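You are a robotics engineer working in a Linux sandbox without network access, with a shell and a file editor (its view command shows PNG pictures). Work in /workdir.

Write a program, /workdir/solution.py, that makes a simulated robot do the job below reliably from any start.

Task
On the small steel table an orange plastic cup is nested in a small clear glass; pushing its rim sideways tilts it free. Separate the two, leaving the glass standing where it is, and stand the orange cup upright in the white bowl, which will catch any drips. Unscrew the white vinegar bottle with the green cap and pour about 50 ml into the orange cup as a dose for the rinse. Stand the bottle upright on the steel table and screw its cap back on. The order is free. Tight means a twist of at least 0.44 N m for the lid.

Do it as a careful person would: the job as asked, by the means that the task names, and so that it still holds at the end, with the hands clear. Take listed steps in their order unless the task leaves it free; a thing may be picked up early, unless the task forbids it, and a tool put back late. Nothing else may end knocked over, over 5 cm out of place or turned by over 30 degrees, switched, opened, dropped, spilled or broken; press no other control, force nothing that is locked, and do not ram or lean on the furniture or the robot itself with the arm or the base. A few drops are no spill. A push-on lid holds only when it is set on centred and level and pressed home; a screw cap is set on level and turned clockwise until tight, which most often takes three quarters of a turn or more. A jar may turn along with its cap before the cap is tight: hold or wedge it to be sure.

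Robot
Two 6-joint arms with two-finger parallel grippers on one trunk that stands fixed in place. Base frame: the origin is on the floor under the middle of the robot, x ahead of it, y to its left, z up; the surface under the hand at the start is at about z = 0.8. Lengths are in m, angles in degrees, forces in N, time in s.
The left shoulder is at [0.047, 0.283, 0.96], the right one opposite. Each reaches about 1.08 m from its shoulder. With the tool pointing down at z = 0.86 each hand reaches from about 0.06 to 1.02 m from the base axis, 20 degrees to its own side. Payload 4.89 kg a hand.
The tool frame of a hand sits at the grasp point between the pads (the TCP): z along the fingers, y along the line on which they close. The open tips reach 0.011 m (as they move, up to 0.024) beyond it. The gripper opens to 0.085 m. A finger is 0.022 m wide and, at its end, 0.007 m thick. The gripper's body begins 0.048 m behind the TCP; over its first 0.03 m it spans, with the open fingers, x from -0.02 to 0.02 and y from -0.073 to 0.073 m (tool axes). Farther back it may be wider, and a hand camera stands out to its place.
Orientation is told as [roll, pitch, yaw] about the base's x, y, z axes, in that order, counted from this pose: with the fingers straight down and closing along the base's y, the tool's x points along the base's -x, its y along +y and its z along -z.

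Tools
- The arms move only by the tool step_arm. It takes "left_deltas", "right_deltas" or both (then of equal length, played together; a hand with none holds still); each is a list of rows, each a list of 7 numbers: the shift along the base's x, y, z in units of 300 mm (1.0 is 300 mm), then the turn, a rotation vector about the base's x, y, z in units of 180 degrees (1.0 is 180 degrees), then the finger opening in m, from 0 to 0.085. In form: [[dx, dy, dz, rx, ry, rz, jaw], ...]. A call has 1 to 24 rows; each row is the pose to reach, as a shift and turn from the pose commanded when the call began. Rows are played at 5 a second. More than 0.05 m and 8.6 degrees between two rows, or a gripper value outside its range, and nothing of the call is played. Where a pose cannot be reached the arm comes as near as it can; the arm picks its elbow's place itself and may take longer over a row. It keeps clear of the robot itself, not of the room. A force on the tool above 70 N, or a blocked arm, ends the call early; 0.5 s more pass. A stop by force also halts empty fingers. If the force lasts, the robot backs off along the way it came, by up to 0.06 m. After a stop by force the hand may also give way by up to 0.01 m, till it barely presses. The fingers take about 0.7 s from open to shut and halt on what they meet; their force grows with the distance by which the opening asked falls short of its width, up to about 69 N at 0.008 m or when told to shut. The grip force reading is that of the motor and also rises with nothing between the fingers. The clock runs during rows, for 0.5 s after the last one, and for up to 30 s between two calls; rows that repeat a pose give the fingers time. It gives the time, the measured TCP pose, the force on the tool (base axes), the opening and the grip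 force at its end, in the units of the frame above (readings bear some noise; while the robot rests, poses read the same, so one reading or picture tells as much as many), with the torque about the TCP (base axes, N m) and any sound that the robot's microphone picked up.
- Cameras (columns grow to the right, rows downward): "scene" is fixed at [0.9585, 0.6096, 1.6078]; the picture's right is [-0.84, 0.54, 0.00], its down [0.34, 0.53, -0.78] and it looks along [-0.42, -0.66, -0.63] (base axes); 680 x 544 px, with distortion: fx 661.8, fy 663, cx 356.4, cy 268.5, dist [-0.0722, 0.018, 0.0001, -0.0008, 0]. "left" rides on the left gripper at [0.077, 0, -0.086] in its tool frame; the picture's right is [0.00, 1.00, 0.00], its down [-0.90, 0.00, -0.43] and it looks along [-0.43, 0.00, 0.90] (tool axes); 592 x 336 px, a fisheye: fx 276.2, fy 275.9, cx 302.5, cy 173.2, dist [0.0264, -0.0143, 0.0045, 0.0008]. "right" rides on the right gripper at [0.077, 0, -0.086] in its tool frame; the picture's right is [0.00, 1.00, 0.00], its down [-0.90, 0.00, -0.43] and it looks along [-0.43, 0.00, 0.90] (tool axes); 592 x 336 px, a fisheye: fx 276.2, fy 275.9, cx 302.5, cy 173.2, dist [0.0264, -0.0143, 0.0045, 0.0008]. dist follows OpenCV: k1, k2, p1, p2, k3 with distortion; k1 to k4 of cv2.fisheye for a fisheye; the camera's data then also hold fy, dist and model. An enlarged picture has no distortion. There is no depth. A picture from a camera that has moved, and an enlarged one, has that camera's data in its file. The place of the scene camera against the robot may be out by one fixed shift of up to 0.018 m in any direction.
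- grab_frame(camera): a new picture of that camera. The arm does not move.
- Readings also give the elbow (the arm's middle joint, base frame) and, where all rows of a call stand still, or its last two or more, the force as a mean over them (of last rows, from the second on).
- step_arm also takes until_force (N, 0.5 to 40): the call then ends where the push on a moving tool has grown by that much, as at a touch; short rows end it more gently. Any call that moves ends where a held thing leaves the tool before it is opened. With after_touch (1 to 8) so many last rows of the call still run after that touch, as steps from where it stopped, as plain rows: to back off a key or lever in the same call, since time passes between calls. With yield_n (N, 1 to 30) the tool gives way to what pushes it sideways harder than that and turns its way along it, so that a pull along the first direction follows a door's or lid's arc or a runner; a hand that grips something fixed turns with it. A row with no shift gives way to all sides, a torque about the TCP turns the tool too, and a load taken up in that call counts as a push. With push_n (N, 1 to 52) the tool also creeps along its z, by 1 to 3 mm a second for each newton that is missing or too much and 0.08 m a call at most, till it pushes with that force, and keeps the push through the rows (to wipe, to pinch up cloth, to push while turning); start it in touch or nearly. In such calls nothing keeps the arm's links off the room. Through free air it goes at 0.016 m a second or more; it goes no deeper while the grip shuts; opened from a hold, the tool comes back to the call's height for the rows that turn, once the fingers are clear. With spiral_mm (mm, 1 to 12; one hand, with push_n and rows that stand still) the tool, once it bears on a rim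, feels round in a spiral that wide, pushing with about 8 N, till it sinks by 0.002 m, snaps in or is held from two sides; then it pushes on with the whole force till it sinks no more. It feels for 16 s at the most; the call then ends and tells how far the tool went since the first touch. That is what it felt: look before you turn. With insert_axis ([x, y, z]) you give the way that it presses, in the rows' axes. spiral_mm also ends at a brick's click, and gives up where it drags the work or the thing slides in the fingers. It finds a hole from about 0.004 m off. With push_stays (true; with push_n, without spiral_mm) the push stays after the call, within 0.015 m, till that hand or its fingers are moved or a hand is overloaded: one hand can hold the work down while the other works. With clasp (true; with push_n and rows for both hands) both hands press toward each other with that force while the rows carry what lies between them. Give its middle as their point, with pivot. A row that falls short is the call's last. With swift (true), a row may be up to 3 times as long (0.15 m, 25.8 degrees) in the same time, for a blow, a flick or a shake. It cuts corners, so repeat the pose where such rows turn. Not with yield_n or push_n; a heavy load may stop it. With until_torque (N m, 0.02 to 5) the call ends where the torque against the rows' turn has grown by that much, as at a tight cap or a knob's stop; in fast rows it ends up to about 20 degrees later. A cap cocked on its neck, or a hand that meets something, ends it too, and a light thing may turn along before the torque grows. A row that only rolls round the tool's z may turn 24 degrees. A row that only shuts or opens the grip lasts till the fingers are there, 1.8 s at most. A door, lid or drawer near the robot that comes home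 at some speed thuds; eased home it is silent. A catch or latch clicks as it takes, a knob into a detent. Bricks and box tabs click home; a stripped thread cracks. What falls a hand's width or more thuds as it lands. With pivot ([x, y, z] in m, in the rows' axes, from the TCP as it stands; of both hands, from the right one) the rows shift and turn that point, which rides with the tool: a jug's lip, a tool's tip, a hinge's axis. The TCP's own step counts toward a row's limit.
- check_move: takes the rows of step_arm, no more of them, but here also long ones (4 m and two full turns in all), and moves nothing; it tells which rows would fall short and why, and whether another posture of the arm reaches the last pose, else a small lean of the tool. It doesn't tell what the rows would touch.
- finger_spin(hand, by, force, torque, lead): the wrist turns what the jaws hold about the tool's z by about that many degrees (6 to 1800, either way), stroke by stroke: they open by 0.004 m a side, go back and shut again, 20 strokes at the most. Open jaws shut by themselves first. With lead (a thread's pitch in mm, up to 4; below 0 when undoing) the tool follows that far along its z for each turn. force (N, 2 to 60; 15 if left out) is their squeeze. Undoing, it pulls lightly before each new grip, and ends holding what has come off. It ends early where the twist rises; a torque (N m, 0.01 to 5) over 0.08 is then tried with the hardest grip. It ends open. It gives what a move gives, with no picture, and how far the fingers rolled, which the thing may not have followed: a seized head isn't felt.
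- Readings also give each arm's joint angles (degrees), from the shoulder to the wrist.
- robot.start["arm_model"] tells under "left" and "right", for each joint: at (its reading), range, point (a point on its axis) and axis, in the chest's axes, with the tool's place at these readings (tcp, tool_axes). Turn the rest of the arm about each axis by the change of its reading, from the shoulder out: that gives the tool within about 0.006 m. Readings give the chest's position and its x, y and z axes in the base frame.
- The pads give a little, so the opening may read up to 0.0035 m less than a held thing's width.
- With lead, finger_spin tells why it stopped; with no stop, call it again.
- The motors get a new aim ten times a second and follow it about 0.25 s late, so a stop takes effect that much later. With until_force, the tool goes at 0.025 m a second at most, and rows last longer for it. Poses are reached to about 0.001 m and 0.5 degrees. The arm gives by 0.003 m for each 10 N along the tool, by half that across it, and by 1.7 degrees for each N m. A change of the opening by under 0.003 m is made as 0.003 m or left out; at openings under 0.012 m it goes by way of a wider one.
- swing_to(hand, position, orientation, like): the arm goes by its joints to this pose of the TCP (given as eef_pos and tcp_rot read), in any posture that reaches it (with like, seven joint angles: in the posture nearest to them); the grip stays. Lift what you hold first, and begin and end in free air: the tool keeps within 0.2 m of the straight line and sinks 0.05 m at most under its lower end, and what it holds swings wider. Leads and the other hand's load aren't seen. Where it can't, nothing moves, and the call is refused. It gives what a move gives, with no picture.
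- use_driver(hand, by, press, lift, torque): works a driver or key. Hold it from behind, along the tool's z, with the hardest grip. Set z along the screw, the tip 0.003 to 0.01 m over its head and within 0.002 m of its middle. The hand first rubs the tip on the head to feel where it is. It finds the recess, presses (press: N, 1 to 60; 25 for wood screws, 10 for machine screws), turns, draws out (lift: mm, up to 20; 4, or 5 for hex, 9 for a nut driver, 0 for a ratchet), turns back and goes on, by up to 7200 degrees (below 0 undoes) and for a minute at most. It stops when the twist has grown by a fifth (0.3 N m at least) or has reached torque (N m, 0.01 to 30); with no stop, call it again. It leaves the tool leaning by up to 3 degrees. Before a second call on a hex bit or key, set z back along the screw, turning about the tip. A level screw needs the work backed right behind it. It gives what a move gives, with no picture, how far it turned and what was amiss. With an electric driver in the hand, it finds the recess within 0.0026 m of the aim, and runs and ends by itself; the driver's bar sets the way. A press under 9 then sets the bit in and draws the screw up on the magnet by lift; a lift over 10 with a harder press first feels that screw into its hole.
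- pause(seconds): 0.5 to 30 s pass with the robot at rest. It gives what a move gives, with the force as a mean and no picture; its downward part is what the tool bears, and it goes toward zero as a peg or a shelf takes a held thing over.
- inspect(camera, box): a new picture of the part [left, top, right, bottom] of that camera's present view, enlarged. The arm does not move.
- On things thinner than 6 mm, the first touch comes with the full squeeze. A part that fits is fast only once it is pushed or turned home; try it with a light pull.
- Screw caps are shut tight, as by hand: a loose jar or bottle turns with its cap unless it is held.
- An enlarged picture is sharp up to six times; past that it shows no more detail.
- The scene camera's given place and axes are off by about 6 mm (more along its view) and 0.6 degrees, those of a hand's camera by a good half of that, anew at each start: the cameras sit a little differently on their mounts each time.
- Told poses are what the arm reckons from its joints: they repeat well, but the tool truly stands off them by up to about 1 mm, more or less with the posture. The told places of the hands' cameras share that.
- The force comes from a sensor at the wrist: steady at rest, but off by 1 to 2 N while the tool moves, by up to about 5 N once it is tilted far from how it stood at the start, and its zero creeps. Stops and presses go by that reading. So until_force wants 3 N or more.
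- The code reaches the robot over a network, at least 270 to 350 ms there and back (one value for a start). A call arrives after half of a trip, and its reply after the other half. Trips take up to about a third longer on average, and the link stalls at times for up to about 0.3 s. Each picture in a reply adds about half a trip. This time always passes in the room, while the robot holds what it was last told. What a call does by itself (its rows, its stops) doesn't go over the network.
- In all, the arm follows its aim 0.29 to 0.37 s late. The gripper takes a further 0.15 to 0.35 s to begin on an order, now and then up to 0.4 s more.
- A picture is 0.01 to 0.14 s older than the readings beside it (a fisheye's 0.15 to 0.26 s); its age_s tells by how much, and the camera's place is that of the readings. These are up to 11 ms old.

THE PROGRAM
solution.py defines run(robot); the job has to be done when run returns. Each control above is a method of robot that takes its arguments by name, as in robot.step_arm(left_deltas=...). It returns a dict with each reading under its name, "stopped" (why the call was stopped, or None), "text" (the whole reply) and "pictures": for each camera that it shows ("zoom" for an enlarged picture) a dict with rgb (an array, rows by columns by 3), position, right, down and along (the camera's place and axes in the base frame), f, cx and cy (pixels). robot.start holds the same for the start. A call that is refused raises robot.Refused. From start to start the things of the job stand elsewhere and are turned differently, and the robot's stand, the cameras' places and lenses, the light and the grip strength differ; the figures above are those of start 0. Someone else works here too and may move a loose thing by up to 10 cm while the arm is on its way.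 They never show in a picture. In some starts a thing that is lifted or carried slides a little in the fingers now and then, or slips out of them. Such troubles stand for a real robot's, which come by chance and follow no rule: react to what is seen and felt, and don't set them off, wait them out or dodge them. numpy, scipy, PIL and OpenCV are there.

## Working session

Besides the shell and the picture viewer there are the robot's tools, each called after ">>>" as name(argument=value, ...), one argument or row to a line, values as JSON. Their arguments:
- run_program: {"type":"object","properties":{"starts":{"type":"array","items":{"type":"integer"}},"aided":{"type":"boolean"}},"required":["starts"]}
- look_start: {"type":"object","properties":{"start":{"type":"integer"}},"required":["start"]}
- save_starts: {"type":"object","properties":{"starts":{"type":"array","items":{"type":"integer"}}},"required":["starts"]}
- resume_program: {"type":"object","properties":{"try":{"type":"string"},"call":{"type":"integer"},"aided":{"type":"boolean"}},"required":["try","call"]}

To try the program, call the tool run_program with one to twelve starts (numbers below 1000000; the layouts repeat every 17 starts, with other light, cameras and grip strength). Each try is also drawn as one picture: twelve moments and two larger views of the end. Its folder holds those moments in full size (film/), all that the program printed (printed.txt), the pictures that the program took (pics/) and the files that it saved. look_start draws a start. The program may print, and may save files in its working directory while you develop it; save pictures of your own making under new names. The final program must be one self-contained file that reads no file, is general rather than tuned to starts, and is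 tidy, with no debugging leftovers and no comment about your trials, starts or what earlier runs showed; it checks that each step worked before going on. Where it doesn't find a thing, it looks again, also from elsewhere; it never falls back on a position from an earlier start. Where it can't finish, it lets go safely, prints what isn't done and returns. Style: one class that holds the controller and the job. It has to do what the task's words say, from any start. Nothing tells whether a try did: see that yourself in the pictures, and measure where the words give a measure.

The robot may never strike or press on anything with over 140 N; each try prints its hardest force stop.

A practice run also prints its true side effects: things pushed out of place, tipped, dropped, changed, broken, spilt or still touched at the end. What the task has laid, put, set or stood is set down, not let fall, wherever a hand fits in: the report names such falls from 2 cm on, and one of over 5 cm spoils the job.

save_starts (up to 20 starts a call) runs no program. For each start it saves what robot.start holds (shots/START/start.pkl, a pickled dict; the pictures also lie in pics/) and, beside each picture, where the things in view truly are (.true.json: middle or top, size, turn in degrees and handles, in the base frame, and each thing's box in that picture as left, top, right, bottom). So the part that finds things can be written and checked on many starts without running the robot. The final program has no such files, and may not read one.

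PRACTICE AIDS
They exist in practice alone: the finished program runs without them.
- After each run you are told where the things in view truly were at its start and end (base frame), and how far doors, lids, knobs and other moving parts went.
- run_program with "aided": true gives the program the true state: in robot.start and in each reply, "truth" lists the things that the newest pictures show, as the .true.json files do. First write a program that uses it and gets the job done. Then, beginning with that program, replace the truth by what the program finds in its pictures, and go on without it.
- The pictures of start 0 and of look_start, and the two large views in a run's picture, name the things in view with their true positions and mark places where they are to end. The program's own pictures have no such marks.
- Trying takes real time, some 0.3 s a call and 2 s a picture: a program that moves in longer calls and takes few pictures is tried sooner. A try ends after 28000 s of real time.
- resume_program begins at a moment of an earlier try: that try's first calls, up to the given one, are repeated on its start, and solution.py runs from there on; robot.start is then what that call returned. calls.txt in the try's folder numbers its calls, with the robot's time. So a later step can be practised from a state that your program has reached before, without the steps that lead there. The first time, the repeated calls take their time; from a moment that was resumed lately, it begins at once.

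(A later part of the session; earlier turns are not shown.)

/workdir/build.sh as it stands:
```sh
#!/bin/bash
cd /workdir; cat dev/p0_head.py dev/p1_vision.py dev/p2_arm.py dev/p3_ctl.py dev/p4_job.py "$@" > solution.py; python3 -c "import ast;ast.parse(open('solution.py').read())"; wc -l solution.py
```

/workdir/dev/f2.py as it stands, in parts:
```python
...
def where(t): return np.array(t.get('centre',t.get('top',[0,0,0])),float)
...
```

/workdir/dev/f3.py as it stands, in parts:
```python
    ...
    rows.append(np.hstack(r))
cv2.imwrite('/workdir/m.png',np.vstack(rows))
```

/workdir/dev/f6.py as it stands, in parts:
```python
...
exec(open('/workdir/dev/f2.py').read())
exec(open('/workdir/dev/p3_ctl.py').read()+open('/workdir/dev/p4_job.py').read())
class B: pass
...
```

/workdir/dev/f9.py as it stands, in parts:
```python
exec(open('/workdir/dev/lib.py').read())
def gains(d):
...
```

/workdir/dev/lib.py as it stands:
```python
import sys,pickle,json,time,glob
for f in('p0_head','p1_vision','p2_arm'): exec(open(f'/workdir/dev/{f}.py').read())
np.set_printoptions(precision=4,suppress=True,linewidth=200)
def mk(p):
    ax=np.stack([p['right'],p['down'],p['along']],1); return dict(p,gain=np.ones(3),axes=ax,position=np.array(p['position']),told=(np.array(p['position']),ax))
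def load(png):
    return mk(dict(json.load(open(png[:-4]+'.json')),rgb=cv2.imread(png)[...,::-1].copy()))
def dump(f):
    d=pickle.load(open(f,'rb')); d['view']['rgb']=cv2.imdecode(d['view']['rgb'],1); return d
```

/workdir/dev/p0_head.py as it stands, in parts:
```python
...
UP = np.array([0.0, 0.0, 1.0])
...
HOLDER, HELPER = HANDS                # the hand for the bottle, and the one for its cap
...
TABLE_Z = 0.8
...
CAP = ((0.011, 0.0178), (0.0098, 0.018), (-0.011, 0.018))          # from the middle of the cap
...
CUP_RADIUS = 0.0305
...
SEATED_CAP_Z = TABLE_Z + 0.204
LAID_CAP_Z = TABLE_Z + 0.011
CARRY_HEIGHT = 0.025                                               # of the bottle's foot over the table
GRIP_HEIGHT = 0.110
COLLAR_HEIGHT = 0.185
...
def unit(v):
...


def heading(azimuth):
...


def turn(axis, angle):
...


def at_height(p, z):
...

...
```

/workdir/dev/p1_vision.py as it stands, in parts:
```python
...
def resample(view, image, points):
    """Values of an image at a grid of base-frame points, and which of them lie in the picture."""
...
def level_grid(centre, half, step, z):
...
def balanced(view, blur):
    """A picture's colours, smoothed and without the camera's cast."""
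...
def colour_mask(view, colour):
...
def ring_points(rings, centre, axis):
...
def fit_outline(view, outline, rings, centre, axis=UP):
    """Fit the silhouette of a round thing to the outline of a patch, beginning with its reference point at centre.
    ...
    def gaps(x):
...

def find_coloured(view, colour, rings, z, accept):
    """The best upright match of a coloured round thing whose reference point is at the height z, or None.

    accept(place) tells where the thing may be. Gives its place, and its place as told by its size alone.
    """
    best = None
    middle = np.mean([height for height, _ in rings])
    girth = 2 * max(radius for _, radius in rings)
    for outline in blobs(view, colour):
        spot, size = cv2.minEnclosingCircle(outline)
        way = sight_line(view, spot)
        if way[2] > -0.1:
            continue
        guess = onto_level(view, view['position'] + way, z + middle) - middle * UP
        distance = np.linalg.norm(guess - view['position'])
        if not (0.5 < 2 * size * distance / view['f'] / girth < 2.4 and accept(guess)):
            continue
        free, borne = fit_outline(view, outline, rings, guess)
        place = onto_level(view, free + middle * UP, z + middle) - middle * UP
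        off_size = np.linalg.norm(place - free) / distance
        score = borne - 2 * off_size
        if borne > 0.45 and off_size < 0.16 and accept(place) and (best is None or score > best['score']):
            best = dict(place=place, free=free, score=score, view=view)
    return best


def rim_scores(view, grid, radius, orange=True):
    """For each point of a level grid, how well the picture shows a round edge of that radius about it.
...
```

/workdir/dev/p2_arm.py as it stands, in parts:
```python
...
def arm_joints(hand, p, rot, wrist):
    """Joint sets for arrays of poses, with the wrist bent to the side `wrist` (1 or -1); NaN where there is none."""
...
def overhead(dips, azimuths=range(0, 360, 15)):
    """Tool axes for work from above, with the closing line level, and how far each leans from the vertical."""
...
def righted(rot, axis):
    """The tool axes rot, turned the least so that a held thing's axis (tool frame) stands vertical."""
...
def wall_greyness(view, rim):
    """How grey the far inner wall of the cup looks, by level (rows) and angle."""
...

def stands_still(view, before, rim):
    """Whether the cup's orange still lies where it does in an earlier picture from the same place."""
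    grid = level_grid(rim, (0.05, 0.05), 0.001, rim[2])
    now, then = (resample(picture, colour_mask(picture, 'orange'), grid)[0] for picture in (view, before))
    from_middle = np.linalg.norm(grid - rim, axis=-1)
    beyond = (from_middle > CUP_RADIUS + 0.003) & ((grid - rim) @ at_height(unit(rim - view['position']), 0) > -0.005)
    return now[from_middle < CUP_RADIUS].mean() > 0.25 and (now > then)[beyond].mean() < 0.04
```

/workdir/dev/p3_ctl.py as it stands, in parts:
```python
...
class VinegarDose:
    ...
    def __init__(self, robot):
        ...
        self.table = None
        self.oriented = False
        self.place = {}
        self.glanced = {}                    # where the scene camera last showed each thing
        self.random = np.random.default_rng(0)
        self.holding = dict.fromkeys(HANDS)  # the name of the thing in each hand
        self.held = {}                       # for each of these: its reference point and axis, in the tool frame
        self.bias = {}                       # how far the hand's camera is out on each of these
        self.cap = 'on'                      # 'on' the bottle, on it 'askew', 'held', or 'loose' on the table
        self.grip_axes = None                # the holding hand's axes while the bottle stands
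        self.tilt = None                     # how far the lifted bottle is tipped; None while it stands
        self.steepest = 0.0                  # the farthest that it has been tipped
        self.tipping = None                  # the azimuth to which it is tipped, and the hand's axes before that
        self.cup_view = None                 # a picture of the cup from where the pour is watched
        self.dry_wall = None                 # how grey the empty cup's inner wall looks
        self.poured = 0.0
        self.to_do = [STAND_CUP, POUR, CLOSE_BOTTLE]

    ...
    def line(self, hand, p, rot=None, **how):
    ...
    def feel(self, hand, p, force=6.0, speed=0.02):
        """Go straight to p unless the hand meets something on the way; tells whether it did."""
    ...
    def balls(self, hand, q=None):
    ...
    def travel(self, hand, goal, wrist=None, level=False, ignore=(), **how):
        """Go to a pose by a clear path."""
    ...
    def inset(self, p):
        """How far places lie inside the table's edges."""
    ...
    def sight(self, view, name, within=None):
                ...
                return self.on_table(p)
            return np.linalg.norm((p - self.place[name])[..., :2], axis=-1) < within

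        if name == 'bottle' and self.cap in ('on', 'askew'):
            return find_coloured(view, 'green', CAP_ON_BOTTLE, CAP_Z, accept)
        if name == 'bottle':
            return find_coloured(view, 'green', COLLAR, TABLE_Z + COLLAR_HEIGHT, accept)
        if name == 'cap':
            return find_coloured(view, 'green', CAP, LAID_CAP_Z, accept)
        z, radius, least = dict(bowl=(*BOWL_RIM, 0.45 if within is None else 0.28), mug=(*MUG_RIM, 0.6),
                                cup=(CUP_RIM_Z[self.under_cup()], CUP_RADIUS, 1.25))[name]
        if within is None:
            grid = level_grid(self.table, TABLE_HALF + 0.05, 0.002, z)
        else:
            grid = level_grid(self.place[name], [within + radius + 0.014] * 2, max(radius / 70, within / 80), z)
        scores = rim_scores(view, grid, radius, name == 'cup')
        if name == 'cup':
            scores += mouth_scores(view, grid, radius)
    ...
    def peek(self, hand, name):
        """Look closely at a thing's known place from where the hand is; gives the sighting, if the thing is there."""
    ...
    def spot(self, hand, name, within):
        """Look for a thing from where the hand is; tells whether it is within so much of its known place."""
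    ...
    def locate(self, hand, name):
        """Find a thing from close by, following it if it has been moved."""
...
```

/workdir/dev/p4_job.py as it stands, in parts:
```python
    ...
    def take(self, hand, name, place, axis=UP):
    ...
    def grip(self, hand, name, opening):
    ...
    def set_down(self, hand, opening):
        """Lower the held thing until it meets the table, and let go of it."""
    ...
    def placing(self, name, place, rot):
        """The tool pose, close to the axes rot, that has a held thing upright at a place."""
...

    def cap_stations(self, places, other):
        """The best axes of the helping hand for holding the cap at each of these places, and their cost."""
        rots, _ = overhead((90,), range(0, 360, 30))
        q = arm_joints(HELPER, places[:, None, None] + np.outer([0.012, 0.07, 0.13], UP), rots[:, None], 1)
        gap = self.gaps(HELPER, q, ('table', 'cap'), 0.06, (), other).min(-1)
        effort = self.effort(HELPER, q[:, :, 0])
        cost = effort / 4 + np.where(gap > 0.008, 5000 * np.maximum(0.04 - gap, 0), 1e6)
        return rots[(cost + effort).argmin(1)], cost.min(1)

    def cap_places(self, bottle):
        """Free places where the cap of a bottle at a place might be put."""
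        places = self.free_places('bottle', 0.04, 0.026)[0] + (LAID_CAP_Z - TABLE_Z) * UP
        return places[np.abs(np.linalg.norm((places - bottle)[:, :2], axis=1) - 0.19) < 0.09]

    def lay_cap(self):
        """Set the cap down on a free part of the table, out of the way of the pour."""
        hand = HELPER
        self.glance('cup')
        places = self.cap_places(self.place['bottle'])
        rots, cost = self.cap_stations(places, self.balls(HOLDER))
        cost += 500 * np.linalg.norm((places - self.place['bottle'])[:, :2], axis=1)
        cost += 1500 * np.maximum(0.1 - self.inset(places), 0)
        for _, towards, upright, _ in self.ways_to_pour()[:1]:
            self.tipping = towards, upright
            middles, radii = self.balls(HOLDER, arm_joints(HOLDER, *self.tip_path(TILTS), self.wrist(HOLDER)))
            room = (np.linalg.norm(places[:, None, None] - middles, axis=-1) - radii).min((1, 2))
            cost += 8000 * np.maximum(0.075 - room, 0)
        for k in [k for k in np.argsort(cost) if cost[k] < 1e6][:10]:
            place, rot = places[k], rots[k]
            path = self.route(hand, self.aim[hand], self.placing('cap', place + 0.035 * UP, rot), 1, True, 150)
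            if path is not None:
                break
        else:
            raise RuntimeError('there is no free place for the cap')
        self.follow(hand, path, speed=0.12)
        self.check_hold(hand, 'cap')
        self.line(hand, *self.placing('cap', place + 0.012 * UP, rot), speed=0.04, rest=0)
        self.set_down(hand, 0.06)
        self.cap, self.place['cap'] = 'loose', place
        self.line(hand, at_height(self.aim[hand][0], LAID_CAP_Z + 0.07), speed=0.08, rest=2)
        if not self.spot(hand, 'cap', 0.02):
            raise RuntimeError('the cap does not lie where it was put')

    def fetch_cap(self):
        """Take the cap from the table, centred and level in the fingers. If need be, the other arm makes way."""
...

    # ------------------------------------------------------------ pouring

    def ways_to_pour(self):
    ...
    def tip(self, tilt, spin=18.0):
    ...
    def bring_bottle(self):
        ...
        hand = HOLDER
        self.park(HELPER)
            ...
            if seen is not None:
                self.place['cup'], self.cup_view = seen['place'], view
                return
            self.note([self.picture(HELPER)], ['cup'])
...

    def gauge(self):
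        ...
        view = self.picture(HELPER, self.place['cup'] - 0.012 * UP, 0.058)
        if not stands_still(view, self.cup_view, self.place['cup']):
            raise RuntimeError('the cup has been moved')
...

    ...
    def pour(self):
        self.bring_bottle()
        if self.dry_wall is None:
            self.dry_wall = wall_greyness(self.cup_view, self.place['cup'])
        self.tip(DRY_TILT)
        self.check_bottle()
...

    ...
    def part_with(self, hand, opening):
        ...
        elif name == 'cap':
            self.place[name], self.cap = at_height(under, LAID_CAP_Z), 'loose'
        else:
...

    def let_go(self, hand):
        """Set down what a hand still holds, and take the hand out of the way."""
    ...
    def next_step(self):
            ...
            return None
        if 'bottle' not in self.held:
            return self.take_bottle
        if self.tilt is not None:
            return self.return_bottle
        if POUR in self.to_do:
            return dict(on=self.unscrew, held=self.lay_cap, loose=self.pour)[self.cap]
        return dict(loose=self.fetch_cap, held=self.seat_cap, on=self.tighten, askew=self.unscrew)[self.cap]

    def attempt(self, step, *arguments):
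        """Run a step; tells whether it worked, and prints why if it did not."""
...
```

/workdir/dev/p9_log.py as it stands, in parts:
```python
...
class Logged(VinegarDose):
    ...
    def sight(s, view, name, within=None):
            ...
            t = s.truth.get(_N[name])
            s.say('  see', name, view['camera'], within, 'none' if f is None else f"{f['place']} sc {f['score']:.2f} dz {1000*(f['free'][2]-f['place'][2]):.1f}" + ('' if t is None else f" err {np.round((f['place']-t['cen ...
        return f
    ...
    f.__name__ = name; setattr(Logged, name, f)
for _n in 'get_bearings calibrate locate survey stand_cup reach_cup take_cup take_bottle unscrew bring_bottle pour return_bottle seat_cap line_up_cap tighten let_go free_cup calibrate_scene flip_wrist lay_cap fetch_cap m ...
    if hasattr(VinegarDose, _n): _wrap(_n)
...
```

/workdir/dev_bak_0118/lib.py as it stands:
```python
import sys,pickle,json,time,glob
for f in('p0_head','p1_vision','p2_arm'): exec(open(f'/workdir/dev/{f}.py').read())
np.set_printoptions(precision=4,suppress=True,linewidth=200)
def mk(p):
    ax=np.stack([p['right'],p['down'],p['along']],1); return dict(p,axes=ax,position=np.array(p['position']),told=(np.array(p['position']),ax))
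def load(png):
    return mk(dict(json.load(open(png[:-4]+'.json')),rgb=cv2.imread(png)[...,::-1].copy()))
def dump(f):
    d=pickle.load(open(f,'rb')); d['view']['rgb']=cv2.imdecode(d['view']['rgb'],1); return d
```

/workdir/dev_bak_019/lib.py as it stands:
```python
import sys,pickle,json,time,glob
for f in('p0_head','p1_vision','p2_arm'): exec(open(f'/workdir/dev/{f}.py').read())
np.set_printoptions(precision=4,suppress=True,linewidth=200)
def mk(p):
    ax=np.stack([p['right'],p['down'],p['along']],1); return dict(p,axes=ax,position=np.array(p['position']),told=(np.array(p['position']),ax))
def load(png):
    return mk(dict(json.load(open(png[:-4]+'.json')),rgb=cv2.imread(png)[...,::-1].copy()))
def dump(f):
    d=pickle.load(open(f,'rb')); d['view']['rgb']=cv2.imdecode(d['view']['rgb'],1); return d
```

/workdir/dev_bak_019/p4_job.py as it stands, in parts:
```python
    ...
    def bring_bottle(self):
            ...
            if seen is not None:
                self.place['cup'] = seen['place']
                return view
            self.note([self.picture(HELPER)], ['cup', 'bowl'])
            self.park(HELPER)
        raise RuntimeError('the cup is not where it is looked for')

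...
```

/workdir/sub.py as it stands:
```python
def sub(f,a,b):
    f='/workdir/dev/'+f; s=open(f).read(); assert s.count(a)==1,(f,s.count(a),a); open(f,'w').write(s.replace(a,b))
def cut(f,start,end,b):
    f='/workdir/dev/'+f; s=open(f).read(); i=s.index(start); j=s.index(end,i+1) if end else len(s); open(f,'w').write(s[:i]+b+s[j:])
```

```bash
cd /workdir && python3 - <<'EOF'
from sub import *
cut('p2_arm.py','def stands_still(view, before, rim):',None,'''def shows_cup_at(view, rim):
    """Whether a picture shows the cup's rim, with orange inside it, at this place."""
    grid = level_grid(rim, (0.04, 0.04), 0.0006, rim[2])
    from_middle = np.linalg.norm(grid - rim, axis=-1)
    orange, _ = resample(view, colour_mask(view, 'orange'), grid)
    return (rim_scores(view, grid, CUP_RADIUS)[from_middle < 0.003].max() > 0.25
            and orange[from_middle < CUP_RADIUS].mean() > 0.12)

''')
sub('p4_job.py',"if not stands_still(view, self.cup_view, self.place['cup']):","if not shows_cup_at(view, self.place['cup']):")
sub('p4_job.py',"""                self.place['cup'], self.cup_view = seen['place'], view
""","""                self.place['cup'] = seen['place']
                if self.dry_wall is None:
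                    self.dry_wall = wall_greyness(view, self.place['cup'])
""")
sub('p4_job.py',"""        if self.dry_wall is None:
            self.dry_wall = wall_greyness(self.cup_view, self.place['cup'])
        self.tip(DRY""","""        self.tip(DRY""")
sub('p3_ctl.py',"        self.cup_view = None                 # a picture of the cup from where the pour is watched\n","")
EOF
tail -c 300 dev/p2_arm.py | cat -A | tail -4; head -3 dev/p3_ctl.py | cat -A | cut -c1-50
cat > dev/f11.py <<'EOF'
__name__='x'
exec(open('/workdir/dev/f9.py').read())
G=np.random.default_rng(0); R=[]
for d in sorted(glob.glob('runs/02[3-8]_*')+glob.glob('runs/038_*')):
    F=sorted(glob.glob(d+'/d*_gauge.pkl'))
    if len(F)<5: continue
    g=gains(d)['right']
    for f in F[::5]+F[-2:]:
        x=dump(f); v=dict(x['view'],gain=g); rim=x['place']['cup']
        R.append([shows_cup_at(v,rim+s*heading(G.uniform(0,360))) for s in(0,0.008,0.015,0.025,0.04,0.07)])
print(len(R),np.mean(R,0))
EOF
python3 dev/f11.py; grep " t [0-9.]* tilt" runs/038_start1090/printed.txt | tail -22 | cut -c1-60; python3 - <<'EOF'
exec(open('/workdir/dev/lib.py').read())
F=sorted(glob.glob('/workdir/runs/038_start1090/d*_gauge.pkl')); ims=[]
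for f in [F[0]]+F[-13::2]:
    x=dump(f); i=cv2.resize(np.ascontiguousarray(x['view']['rgb'][...,::-1]),(320,320)); cv2.putText(i,f"{x['ml']:.1f}",(4,20),0,0.7,(0,255,255),2); ims.append(i)
cv2.imwrite('/workdir/m.png',np.vstack([np.hstack(ims[i:i+4]) for i in(0,4)]))
EOF
```

```text
    orange, _ = resample(view, colour_mask(view, 'orange'), grid)$
    return (rim_scores(view, grid, CUP_RADIUS)[from_middle < 0.003].max() > 0.25$
            and orange[from_middle < CUP_RADIUS].mean() > 0.12)$
$
$
# ------------------------------------------------
$
384 [1.     0.2839 0.0885 0.0521 0.0078 0.    ]
[138 246 r795]    t 246.5 tilt 86.1 ml 0.0 fz 0.3 mean None 
[141 249 r821]    t 248.7 tilt 87.5 ml 0.0 fz 0.3 mean None 
[143 250 r843]    t 250.4 tilt 88.9 ml 0.0 fz 0.2 mean None 
[145 252 r868]    t 252.1 tilt 90.3 ml 1.0 fz -0.2 mean None
[147 254 r907]    t 254.0 tilt 90.3 ml 11.1 fz -0.2 mean [2.
[149 256 r943]    t 255.8 tilt 90.3 ml 15.9 fz -0.1 mean [2.
[151 257 r979]    t 257.4 tilt 90.8 ml 17.5 fz 0.2 mean None
[153 259 r1016]    t 259.3 tilt 90.8 ml 26.6 fz 0.1 mean [1.
[155 261 r1049]    t 261.1 tilt 90.8 ml 30.1 fz 0.2 mean [1.
[157 263 r1080]    t 262.8 tilt 91.2 ml 32.3 fz 0.1 mean Non
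[159 265 r1129]    t 264.7 tilt 91.2 ml 33.6 fz 0.3 mean [1.
[161 266 r1187]    t 266.5 tilt 91.2 ml 34.9 fz 0.2 mean [1.
[163 268 r1243]    t 268.3 tilt 91.6 ml 36.7 fz 0.2 mean Non
[165 270 r1305]    t 270.1 tilt 91.6 ml 40.9 fz 0.3 mean [1.
[167 272 r1366]    t 271.9 tilt 91.6 ml 44.6 fz 0.1 mean [1.
[169 274 r1424]    t 273.8 tilt 91.6 ml 45.5 fz 0.1 mean [1.
[171 276 r1478]    t 275.6 tilt 91.8 ml 46.0 fz 0.2 mean Non
[173 277 r1540]    t 277.4 tilt 91.8 ml 47.0 fz 0.1 mean [1.
[175 279 r1595]    t 279.3 tilt 91.8 ml 48.4 fz 0.1 mean [1.
[177 281 r1646]    t 281.0 tilt 92.0 ml 46.5 fz 0.1 mean Non
[179 283 r1696]    t 282.9 tilt 92.0 ml 53.8 fz 0.2 mean [1.
[182 287 r1772]    t 287.3 tilt 84.0 ml 57.3 fz 1.3 mean [2.
```

View /workdir/m.png

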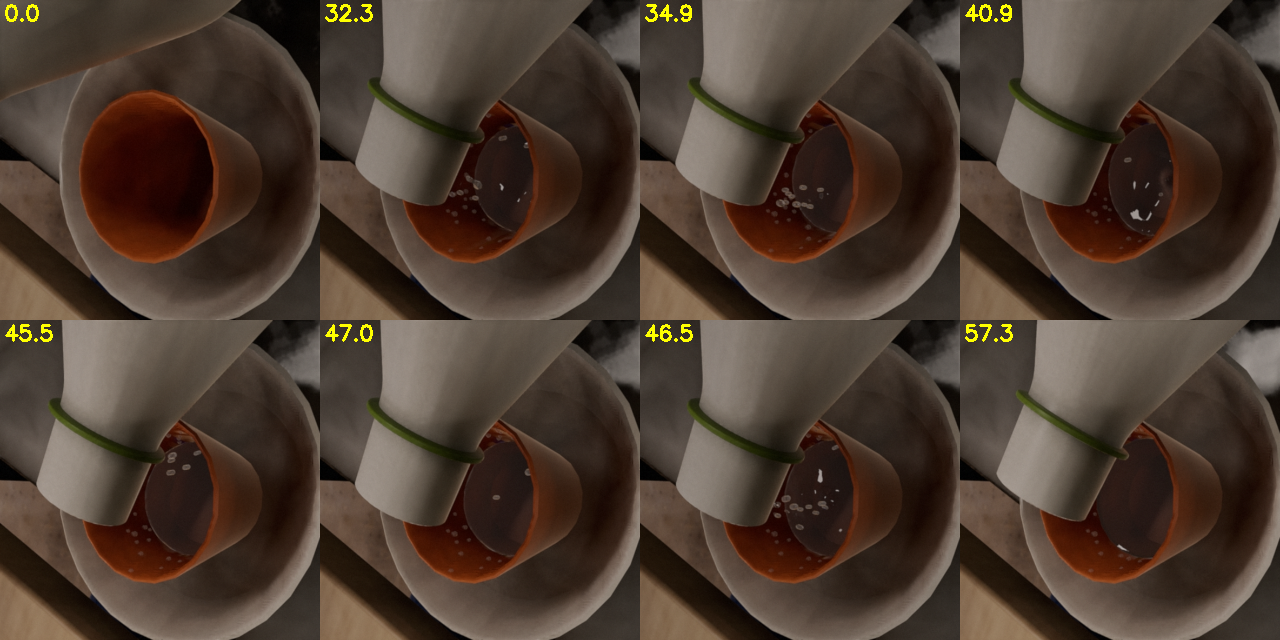

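```bash
cd /workdir; python3 - <<'EOF'
exec(open('/workdir/dev/lib.py').read())
d='/workdir/runs/038_start1039/pics/'
F=[d+f'{n}_zoom.png' for n in(259,261,263,265,309,321)]
import re
L=open('/workdir/runs/038_start1090/printed.txt').read()
print([l[:70] for l in L.splitlines() if 'see cap' in l])
ims=[]
d2=sorted(glob.glob('/workdir/runs/038_start1090/pics/*_zoom.png'))
for f in d2:
    v=load(f)
    s=find_coloured(v,'green',CAP,LAID_CAP_Z,lambda p:True)
    if s and s['score']>0.8 and len(F)<12 and v['position'][2]<1.0: F.append(f)
print([f[-12:-9] for f in F])
ims=[cv2.resize(cv2.imread(f),(300,300)) for f in F]
while len(ims)%4: ims.append(0*ims[0])
cv2.imwrite('/workdir/m.png',np.vstack([np.hstack(ims[i:i+4]) for i in range(0,len(ims),4)]))
EOF
```

```text
['[82 184 r550]    see cap right 0.02 [0.5033 0.0578 0.811 ] sc 0.94 dz ', '[195 322 r1923]    see cap right 0.02 [0.5032 0.0579 0.811 ] sc 0.98 d', '[197 324 r1934]    see cap right 0.02 [0.5031 0.0575 0.811 ] sc 0.76 d', '[199 328 r1946]    see cap right 0.02 [0.5033 0.0582 0.811 ] sc 0.53 d']
['259', '261', '263', '265', '309', '321', '103', '226']
```

View /workdir/m.png

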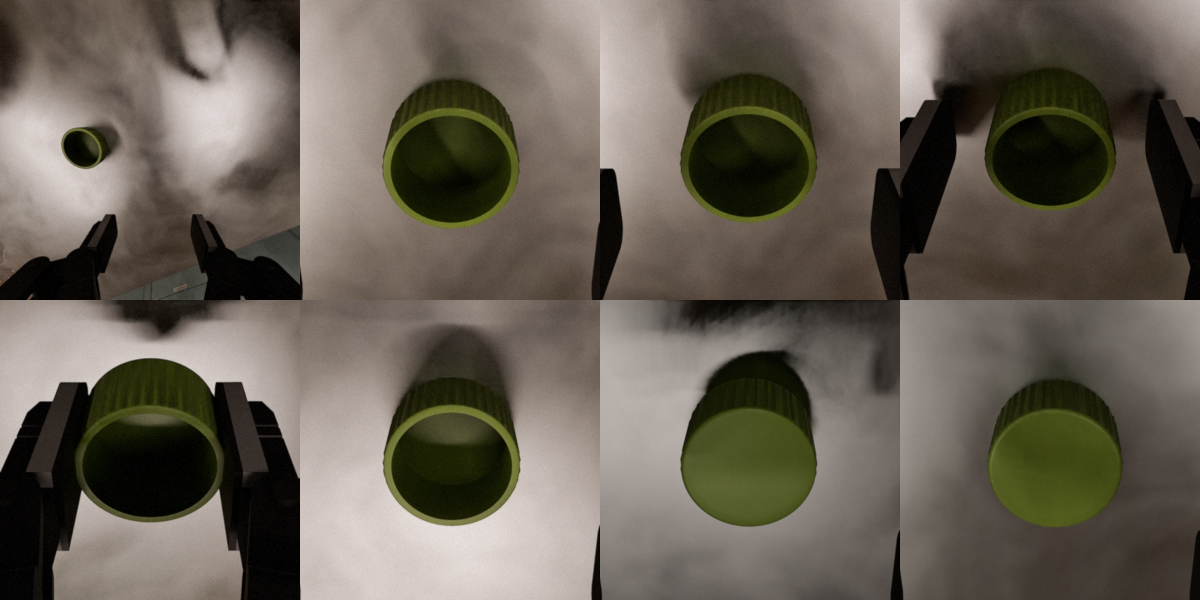

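```bash
cd /workdir && cp -r dev dev_bak_038 && python3 - <<'EOF'
from sub import *
sub('p0_head.py',"LAID_CAP_Z = TABLE_Z + 0.011\n","LAID_CAP_Z = TABLE_Z + 0.011\nROLLING_CAP_Z = TABLE_Z + 0.018                                    # when it lies on its side\n")
sub('p1_vision.py','''def find_coloured(view, colour, rings, z, accept):
    """The best upright match of a coloured round thing whose reference point is at the height z, or None.
''','''def find_coloured(view, colour, rings, z, accept, axis=UP):
    """The best match of a coloured round thing with this axis, whose reference point is at the height z, or None.
''')
sub('p1_vision.py',"fit_outline(view, outline, rings, guess)","fit_outline(view, outline, rings, guess, axis)")
sub('p1_vision.py',"""            best = dict(place=place, free=free, score=score, view=view)
    return best
""",'''            best = dict(place=place, free=free, axis=axis, score=score, view=view)
    return best


def is_upside_down(view, centre):
    """Whether the upper end of a standing cap is a bright ring round a dark hollow."""
    rings = [ring_points([(CAP[0][0], radius)], centre, UP) for radius in (0.012, 0.0150, 0.0158, 0.0166)]
    green, _ = resample(view, balanced(view, 1.2)[..., 1].astype(np.float32), np.array(rings))
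    return np.percentile(green[0] / (green[1:].max(0) + 1), 30) < 0.7
''')
sub('p3_ctl.py',"""            return find_coloured(view, 'green', CAP, LAID_CAP_Z, accept)
""","""            found = [find_coloured(view, 'green', CAP, LAID_CAP_Z, accept)]
            if self.cap == 'astray':
                found += [find_coloured(view, 'green', CAP, ROLLING_CAP_Z, accept, heading(azimuth))
                          for azimuth in range(0, 180, 6)]
            return max(filter(None, found), key=lambda seen: seen['score'], default=None)
""")
sub('p3_ctl.py',"# 'on' the bottle, on it 'askew', 'held', or 'loose' on the table","# 'on' the bottle, 'askew' on it, 'held', 'loose' on the table or 'astray'")
cut('p4_job.py','    def cap_stations(self','    def cap_places','''    def cap_costs(self, places, rots, other):
        """The cost of holding the cap, by place and by axes of the helping hand, and the effort to get there."""
        p = places[:, None, None] - 0.012 * rots[:, None, :, 2] + np.outer([0, 0.058, 0.118], UP)
        q = arm_joints(HELPER, p, rots[:, None], 1)
        gap = self.gaps(HELPER, q, ('table', 'cap'), 0.06, (), other).min(-1)
        effort = self.effort(HELPER, q[:, :, 0])
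        return effort / 4 + np.where(gap > 0.008, 5000 * np.maximum(0.04 - gap, 0), 1e6), effort

    def cap_stations(self, places, other):
        """The best axes, pointing down, for holding the cap at each of these places, and their cost."""
        rots, _ = overhead((90,), range(0, 360, 30))
        cost, effort = self.cap_costs(places, rots, other)
        return rots[(cost + effort).argmin(1)], cost.min(1)

''')
sub('p4_job.py',"""        if not self.spot(hand, 'cap', 0.02):
            raise RuntimeError('the cap does not lie where it was put')
""","""        if not self.spot(hand, 'cap', 0.02):
            self.cap = 'astray'
            raise RuntimeError('the cap does not lie where it was put')
""")
sub('p4_job.py',"at_height(under, LAID_CAP_Z), 'loose'","at_height(under, LAID_CAP_Z), 'astray'")
sub('p4_job.py',"""    # ------------------------------------------------------------ pouring
""",'''    def put_cap_leaning(self, z):
        """Set the cap down, its middle at the height z, where the hand has room to lean both ways."""
        hand = HELPER
        places = self.cap_places(self.place['bottle']) + (z - LAID_CAP_Z) * UP
        before = np.array([turn(UP, angle) @ self.aim[hand][1] for angle in range(0, 360, 30)])
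        after = righted(before, self.held['cap'][1])
        cost = sum(self.cap_costs(places, rots, self.balls(HOLDER))[0] for rots in (before, after))
        cost += 1500 * np.maximum(0.13 - self.inset(places), 0)[:, None]
        if cost.min() >= 1e6:
            self.let_go(HOLDER)
            raise RuntimeError('there is no room to turn the cap')
        k, j = np.unravel_index(cost.argmin(), cost.shape)
        self.travel(hand, self.placing('cap', places[k] + 0.06 * UP, after[j]), speed=0.12, spin=25)
        self.line(hand, *self.placing('cap', places[k] + 0.012 * UP, after[j]), speed=0.04, rest=0)
        self.set_down(hand, 0.05)
        self.place['cap'] = places[k]
        self.line(hand, self.aim[hand][0] + 0.06 * UP, speed=0.06)

    def turn_cap(self, top):
        """Give the cap a quarter turn: take it with the hand leaning one way, and put it down leaning the other way.

        top is the direction from its open end to its top; gives that direction afterwards.
        """
        hand, rolling = HELPER, top[2] == 0
        rots, _ = overhead((45,), np.degrees(np.arctan2(top[1], top[0])) + np.arange(0, 360, 180 if rolling else 30))
        cost = self.cap_costs(self.place['cap'][None], rots, self.balls(HOLDER))[0][0] + 200 * rots[..., 2] @ top
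        if cost.min() > 1e5:
            self.let_go(HOLDER)
            return top
        rot = rots[cost.argmin()]
        ahead = unit(at_height(rot[:, 2], 0))
        p = self.place['cap'] - 0.015 * rot[:, 2] + (-0.0035 if rolling else 0.0035) * (ahead + UP)
        self.jaw[hand] = 0.056
        self.travel(hand, (p + 0.06 * UP, rot), wrist=1)
        if self.feel(hand, p, force=5):
            raise RuntimeError('the fingers did not get round the cap')
        self.grip(hand, 'cap', 0.031)
        self.take(hand, 'cap', self.place.pop('cap'), -ahead)
        self.line(hand, p + 0.06 * UP, speed=0.06)
        self.put_cap_leaning(LAID_CAP_Z if rolling else ROLLING_CAP_Z)
        return self.aim[hand][1] @ rot.T @ top

    def right_cap(self):
        """Find the cap that has gone astray, turn it until its top is up, and take it."""
        if self.holding[HELPER] is not None:
            self.let_go(HELPER)
        if not self.attempt(self.locate, HELPER, 'cap'):
            self.let_go(HOLDER)
        top = UP
        for _ in range(6):
            self.locate(HELPER, 'cap')
            seen = self.peek(HELPER, 'cap')
            if seen is None:
                continue
            if seen['axis'][2] == 0:
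                top = self.turn_cap(np.copysign(1, seen['axis'] @ top) * seen['axis'])
            elif is_upside_down(seen['view'], seen['free']):
                top = self.turn_cap(-UP)
            else:
                self.cap = 'loose'
                self.fetch_cap()
                return
        raise RuntimeError('the cap will not stand with its top up')

    # ------------------------------------------------------------ pouring
''')
sub('p4_job.py',"""        if 'bottle' not in self.held:
            return self.take_bottle
        if self.tilt is not None:
            return self.return_bottle
""","""        if self.tilt is not None:
            return self.return_bottle
        if self.cap == 'astray':
            return self.right_cap
        if 'bottle' not in self.held:
            return self.take_bottle
""")
sub('p9_log.py',"grip_anew lift_bottle'","grip_anew lift_bottle right_cap turn_cap put_cap_leaning'")
sub('p9_log.py',"""f"{f['place']} sc""","""f"{f['place']} {f.get('axis','') if name=='cap' else ''} sc""")
EOF
grep -n "self.tilt = \|self.tilt, \|, self.tilt =" dev/p4_job.py | cut -c1-120
cat > dev/f12.py <<'EOF'
__name__='x'
exec(open('/workdir/dev/f9.py').read())
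def ratio(view,centre):
    rings = [ring_points([(CAP[0][0], radius)], centre, UP) for radius in (0.012, 0.0150, 0.0158, 0.0166)]
    green, _ = resample(view, balanced(view, 1.2)[..., 1].astype(np.float32), np.array(rings))
    return np.percentile(green[0] / (green[1:].max(0) + 1), 30)
for d in sorted(glob.glob('runs/029_*')+glob.glob('runs/038_*'))[int(sys.argv[1])::2]:
    g=gains(d)['right']; r=[]; t0=time.time(); n=0
    for f in sorted(glob.glob(d+'/pics/*_zoom.json')):
        m=json.load(open(f))
        if not(0.94<m['position'][2]<1.02 and m['along'][2]<-0.8 and m['f']>1500): continue
        v=dict(load(f[:-5]+'.png'),gain=g)
        s=find_coloured(v,'green',CAP,LAID_CAP_Z,lambda p:True)
        if not s: continue
        n+=1
        if n>4: break
        t=time.time(); L=[find_coloured(v,'green',CAP,ROLLING_CAP_Z,lambda p:True,heading(a)) for a in range(0,180,6)]
        r.append(f"{ratio(v,s['free']):.2f}/{s['score']:.2f}/{max([l['score'] for l in L if l]+[0]):.2f}"); t=time.time()-t
    print(d[5:],r,round(t,1) if r else '')
EOF
(OMP_NUM_THREADS=1 python3 dev/f12.py 0 > /tmp/a.txt 2>&1 & OMP_NUM_THREADS=1 python3 dev/f12.py 1 > /tmp/b.txt 2>&1; wait); cat /tmp/a.txt /tmp/b.txt
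```

```text
560:        p, rot = self.tip_path(np.linspace(self.tilt, tilt, int(abs(tilt - self.tilt) / 4) + 2)[1:])
562:        self.tilt, self.steepest = tilt, max(tilt, self.steepest)
567:        self.tilt = 0.0
618:            step = np.interp(self.tilt, [55, 78], [3.0, 1.4])
661:        self.place['bottle'], self.tilt = place, None
765:            self.place[name], self.tilt = at_height(under, self.place[name][2]), None
029_start212 [] 
029_start214 [] 
029_start216 [] 
029_start227 [] 
029_start301 [] 
029_start303 [] 
038_start1029 [] 
038_start1073 [] 
038_start1090 [] 
038_start1109 [] 
038_start1125 [] 
038_start1136 [] 
029_start213 [] 
029_start215 [] 
029_start222 [] 
029_start300 [] 
029_start302 [] 
029_start304 [] 
038_start1039 [] 
038_start1085 [] 
038_start1107 [] 
038_start1116 [] 
038_start1126 [] 
038_start917344 [] 
```

```bash
cd /workdir && cat runs/038_start1039/pics/261_zoom.json | tr -d '\n ' | cut -c1-500; echo; sed -i "s/m\['f'\]>1500/m['f']>600/; s/m\['along'\]\[2\]<-0.8/m['along'][2]<-0.7/" dev/f12.py; (OMP_NUM_THREADS=1 python3 dev/f12.py 0 > /tmp/a.txt 2>&1 & OMP_NUM_THREADS=1 python3 dev/f12.py 1 > /tmp/b.txt 2>&1; wait); cat /tmp/a.txt /tmp/b.txt
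```

```text
{"position":[0.4823,-0.0931,0.9661],"right":[-0.8657,0.5005,0.0019],"down":[0.4524,0.7808,0.4308],"along":[0.2141,0.3738,-0.9024],"f":1221.1,"cx":317.3,"cy":294.4,"age_s":0.183}

029_start212 ['1.02/0.63/0.00', '0.95/1.00/0.00', '0.93/1.00/0.00'] 2.1
029_start214 ['0.98/0.62/0.00', '0.97/0.99/0.00', '0.97/0.85/0.00'] 2.0
029_start216 ['1.01/0.60/0.00', '0.98/0.97/0.00', '0.99/0.77/0.00'] 1.6
029_start227 ['0.91/0.93/0.00', '0.89/0.90/0.00', '0.91/0.73/0.00'] 1.3
029_start301 ['1.01/0.65/0.00', '0.91/1.00/0.00', '0.90/0.71/0.00'] 2.2
029_start303 ['0.99/0.65/0.00', '0.97/0.99/0.00', '0.97/0.83/0.44'] 1.4
038_start1029 ['1.02/0.73/0.00', '1.02/0.62/0.00', '1.01/0.84/0.00'] 1.3
038_start1073 ['0.92/0.98/0.00', '0.91/0.98/0.00'] 1.4
038_start1090 ['1.00/0.97/0.00', '0.92/0.99/0.00', '0.92/0.77/0.44'] 1.3
038_start1109 [] 
038_start1125 ['1.00/0.66/0.00', '0.99/0.98/0.00', '1.00/0.69/0.41'] 1.3
038_start1136 ['0.99/0.36/0.00', '0.97/0.89/0.00', '0.95/0.79/0.00'] 1.4
029_start213 ['1.02/0.53/0.00', '1.01/0.58/0.00', '1.01/0.56/0.00'] 1.2
029_start215 ['1.01/0.53/0.00', '0.99/0.66/0.00', '1.00/0.52/0.00'] 1.3
029_start222 ['0.99/0.69/0.00', '0.98/0.82/0.00', '0.97/0.68/0.00'] 1.3
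029_start300 ['1.02/0.61/0.00', '1.00/0.67/0.00', '1.00/0.67/0.45'] 1.3
029_start302 ['1.02/0.64/0.00', '1.01/0.69/0.00', '1.01/0.80/0.00'] 1.3
029_start304 ['1.02/0.61/0.00', '0.98/0.96/0.00', '0.99/0.77/0.37'] 1.3
038_start1039 ['0.19/0.99/0.00', '0.19/0.93/0.00', '0.17/0.82/0.00', '0.18/0.88/0.00'] 1.4
038_start1085 ['0.98/0.55/0.00', '0.99/0.90/0.00', '1.00/0.75/0.31'] 1.4
038_start1107 ['0.99/0.61/0.00', '0.96/1.00/0.00', '0.97/0.90/0.00'] 1.4
038_start1116 ['1.03/0.56/0.00', '1.00/0.57/0.00', '1.01/0.53/0.00'] 1.2
038_start1126 ['0.92/0.88/0.00', '0.99/0.88/0.00', '0.99/0.51/0.00'] 1.3
038_start917344 ['0.90/0.89/0.00', '1.01/0.55/0.00', '1.03/0.55/0.32'] 1.4
```

```bash
cd /workdir; ls; ls dev; cat build.sh; cat mk.sh; wc -l dev/p*.py
```

```text
build.sh
dev
dev_bak_0118
dev_bak_019
dev_bak_038
endview.py
m.png
m0.png
m1.png
m2.png
mk.sh
mont.py
pics
rep.sh
runs
shots
solution.py
solution_026.py
solution_029.py
solution_031.py
start0
sub.py
summ.py
base.py
e1.py
e2.py
e3.py
e4.py
e5.py
e6.py
e7.py
e8.py
e9.py
f1.py
f10.py
f11.py
f12.py
f2.py
f3.py
f4.py
f5.py
f6.py
f7.py
f8.py
f9.py
lib.py
mock.py
p0_head.py
p1_vision.py
p2_arm.py
p3_ctl.py
p4_job.py
p9_log.py
p9_shove.py
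p9_slide.py
prof.py
replay.py
room.py
t.py
tc.py
tg.py
tp.py
tv.py
x_torque.py
#!/bin/bash
cd /workdir; cat dev/p0_head.py dev/p1_vision.py dev/p2_arm.py dev/p3_ctl.py dev/p4_job.py "$@" > solution.py; python3 -c "import ast;ast.parse(open('solution.py').read())"; wc -l solution.py
(OMP_NUM_THREADS=1 python3 dev/mock.py 0 1 2 3 4 5 6 7 8 > /tmp/m1.txt 2>&1 &  OMP_NUM_THREADS=1 python3 dev/mock.py 9 10 11 12 13 14 15 16 > /tmp/m2.txt 2>&1; wait); cat /tmp/m1.txt /tmp/m2.txt | grep -v "^The orange" | sed 's/None.*\] ok/ok/' | cut -c1-170
    75 dev/p0_head.py
   236 dev/p1_vision.py
   275 dev/p2_arm.py
   511 dev/p3_ctl.py
   842 dev/p4_job.py
    94 dev/p9_log.py
   126 dev/p9_shove.py
    12 dev/p9_slide.py
    12 dev/prof.py
  2183 total
```

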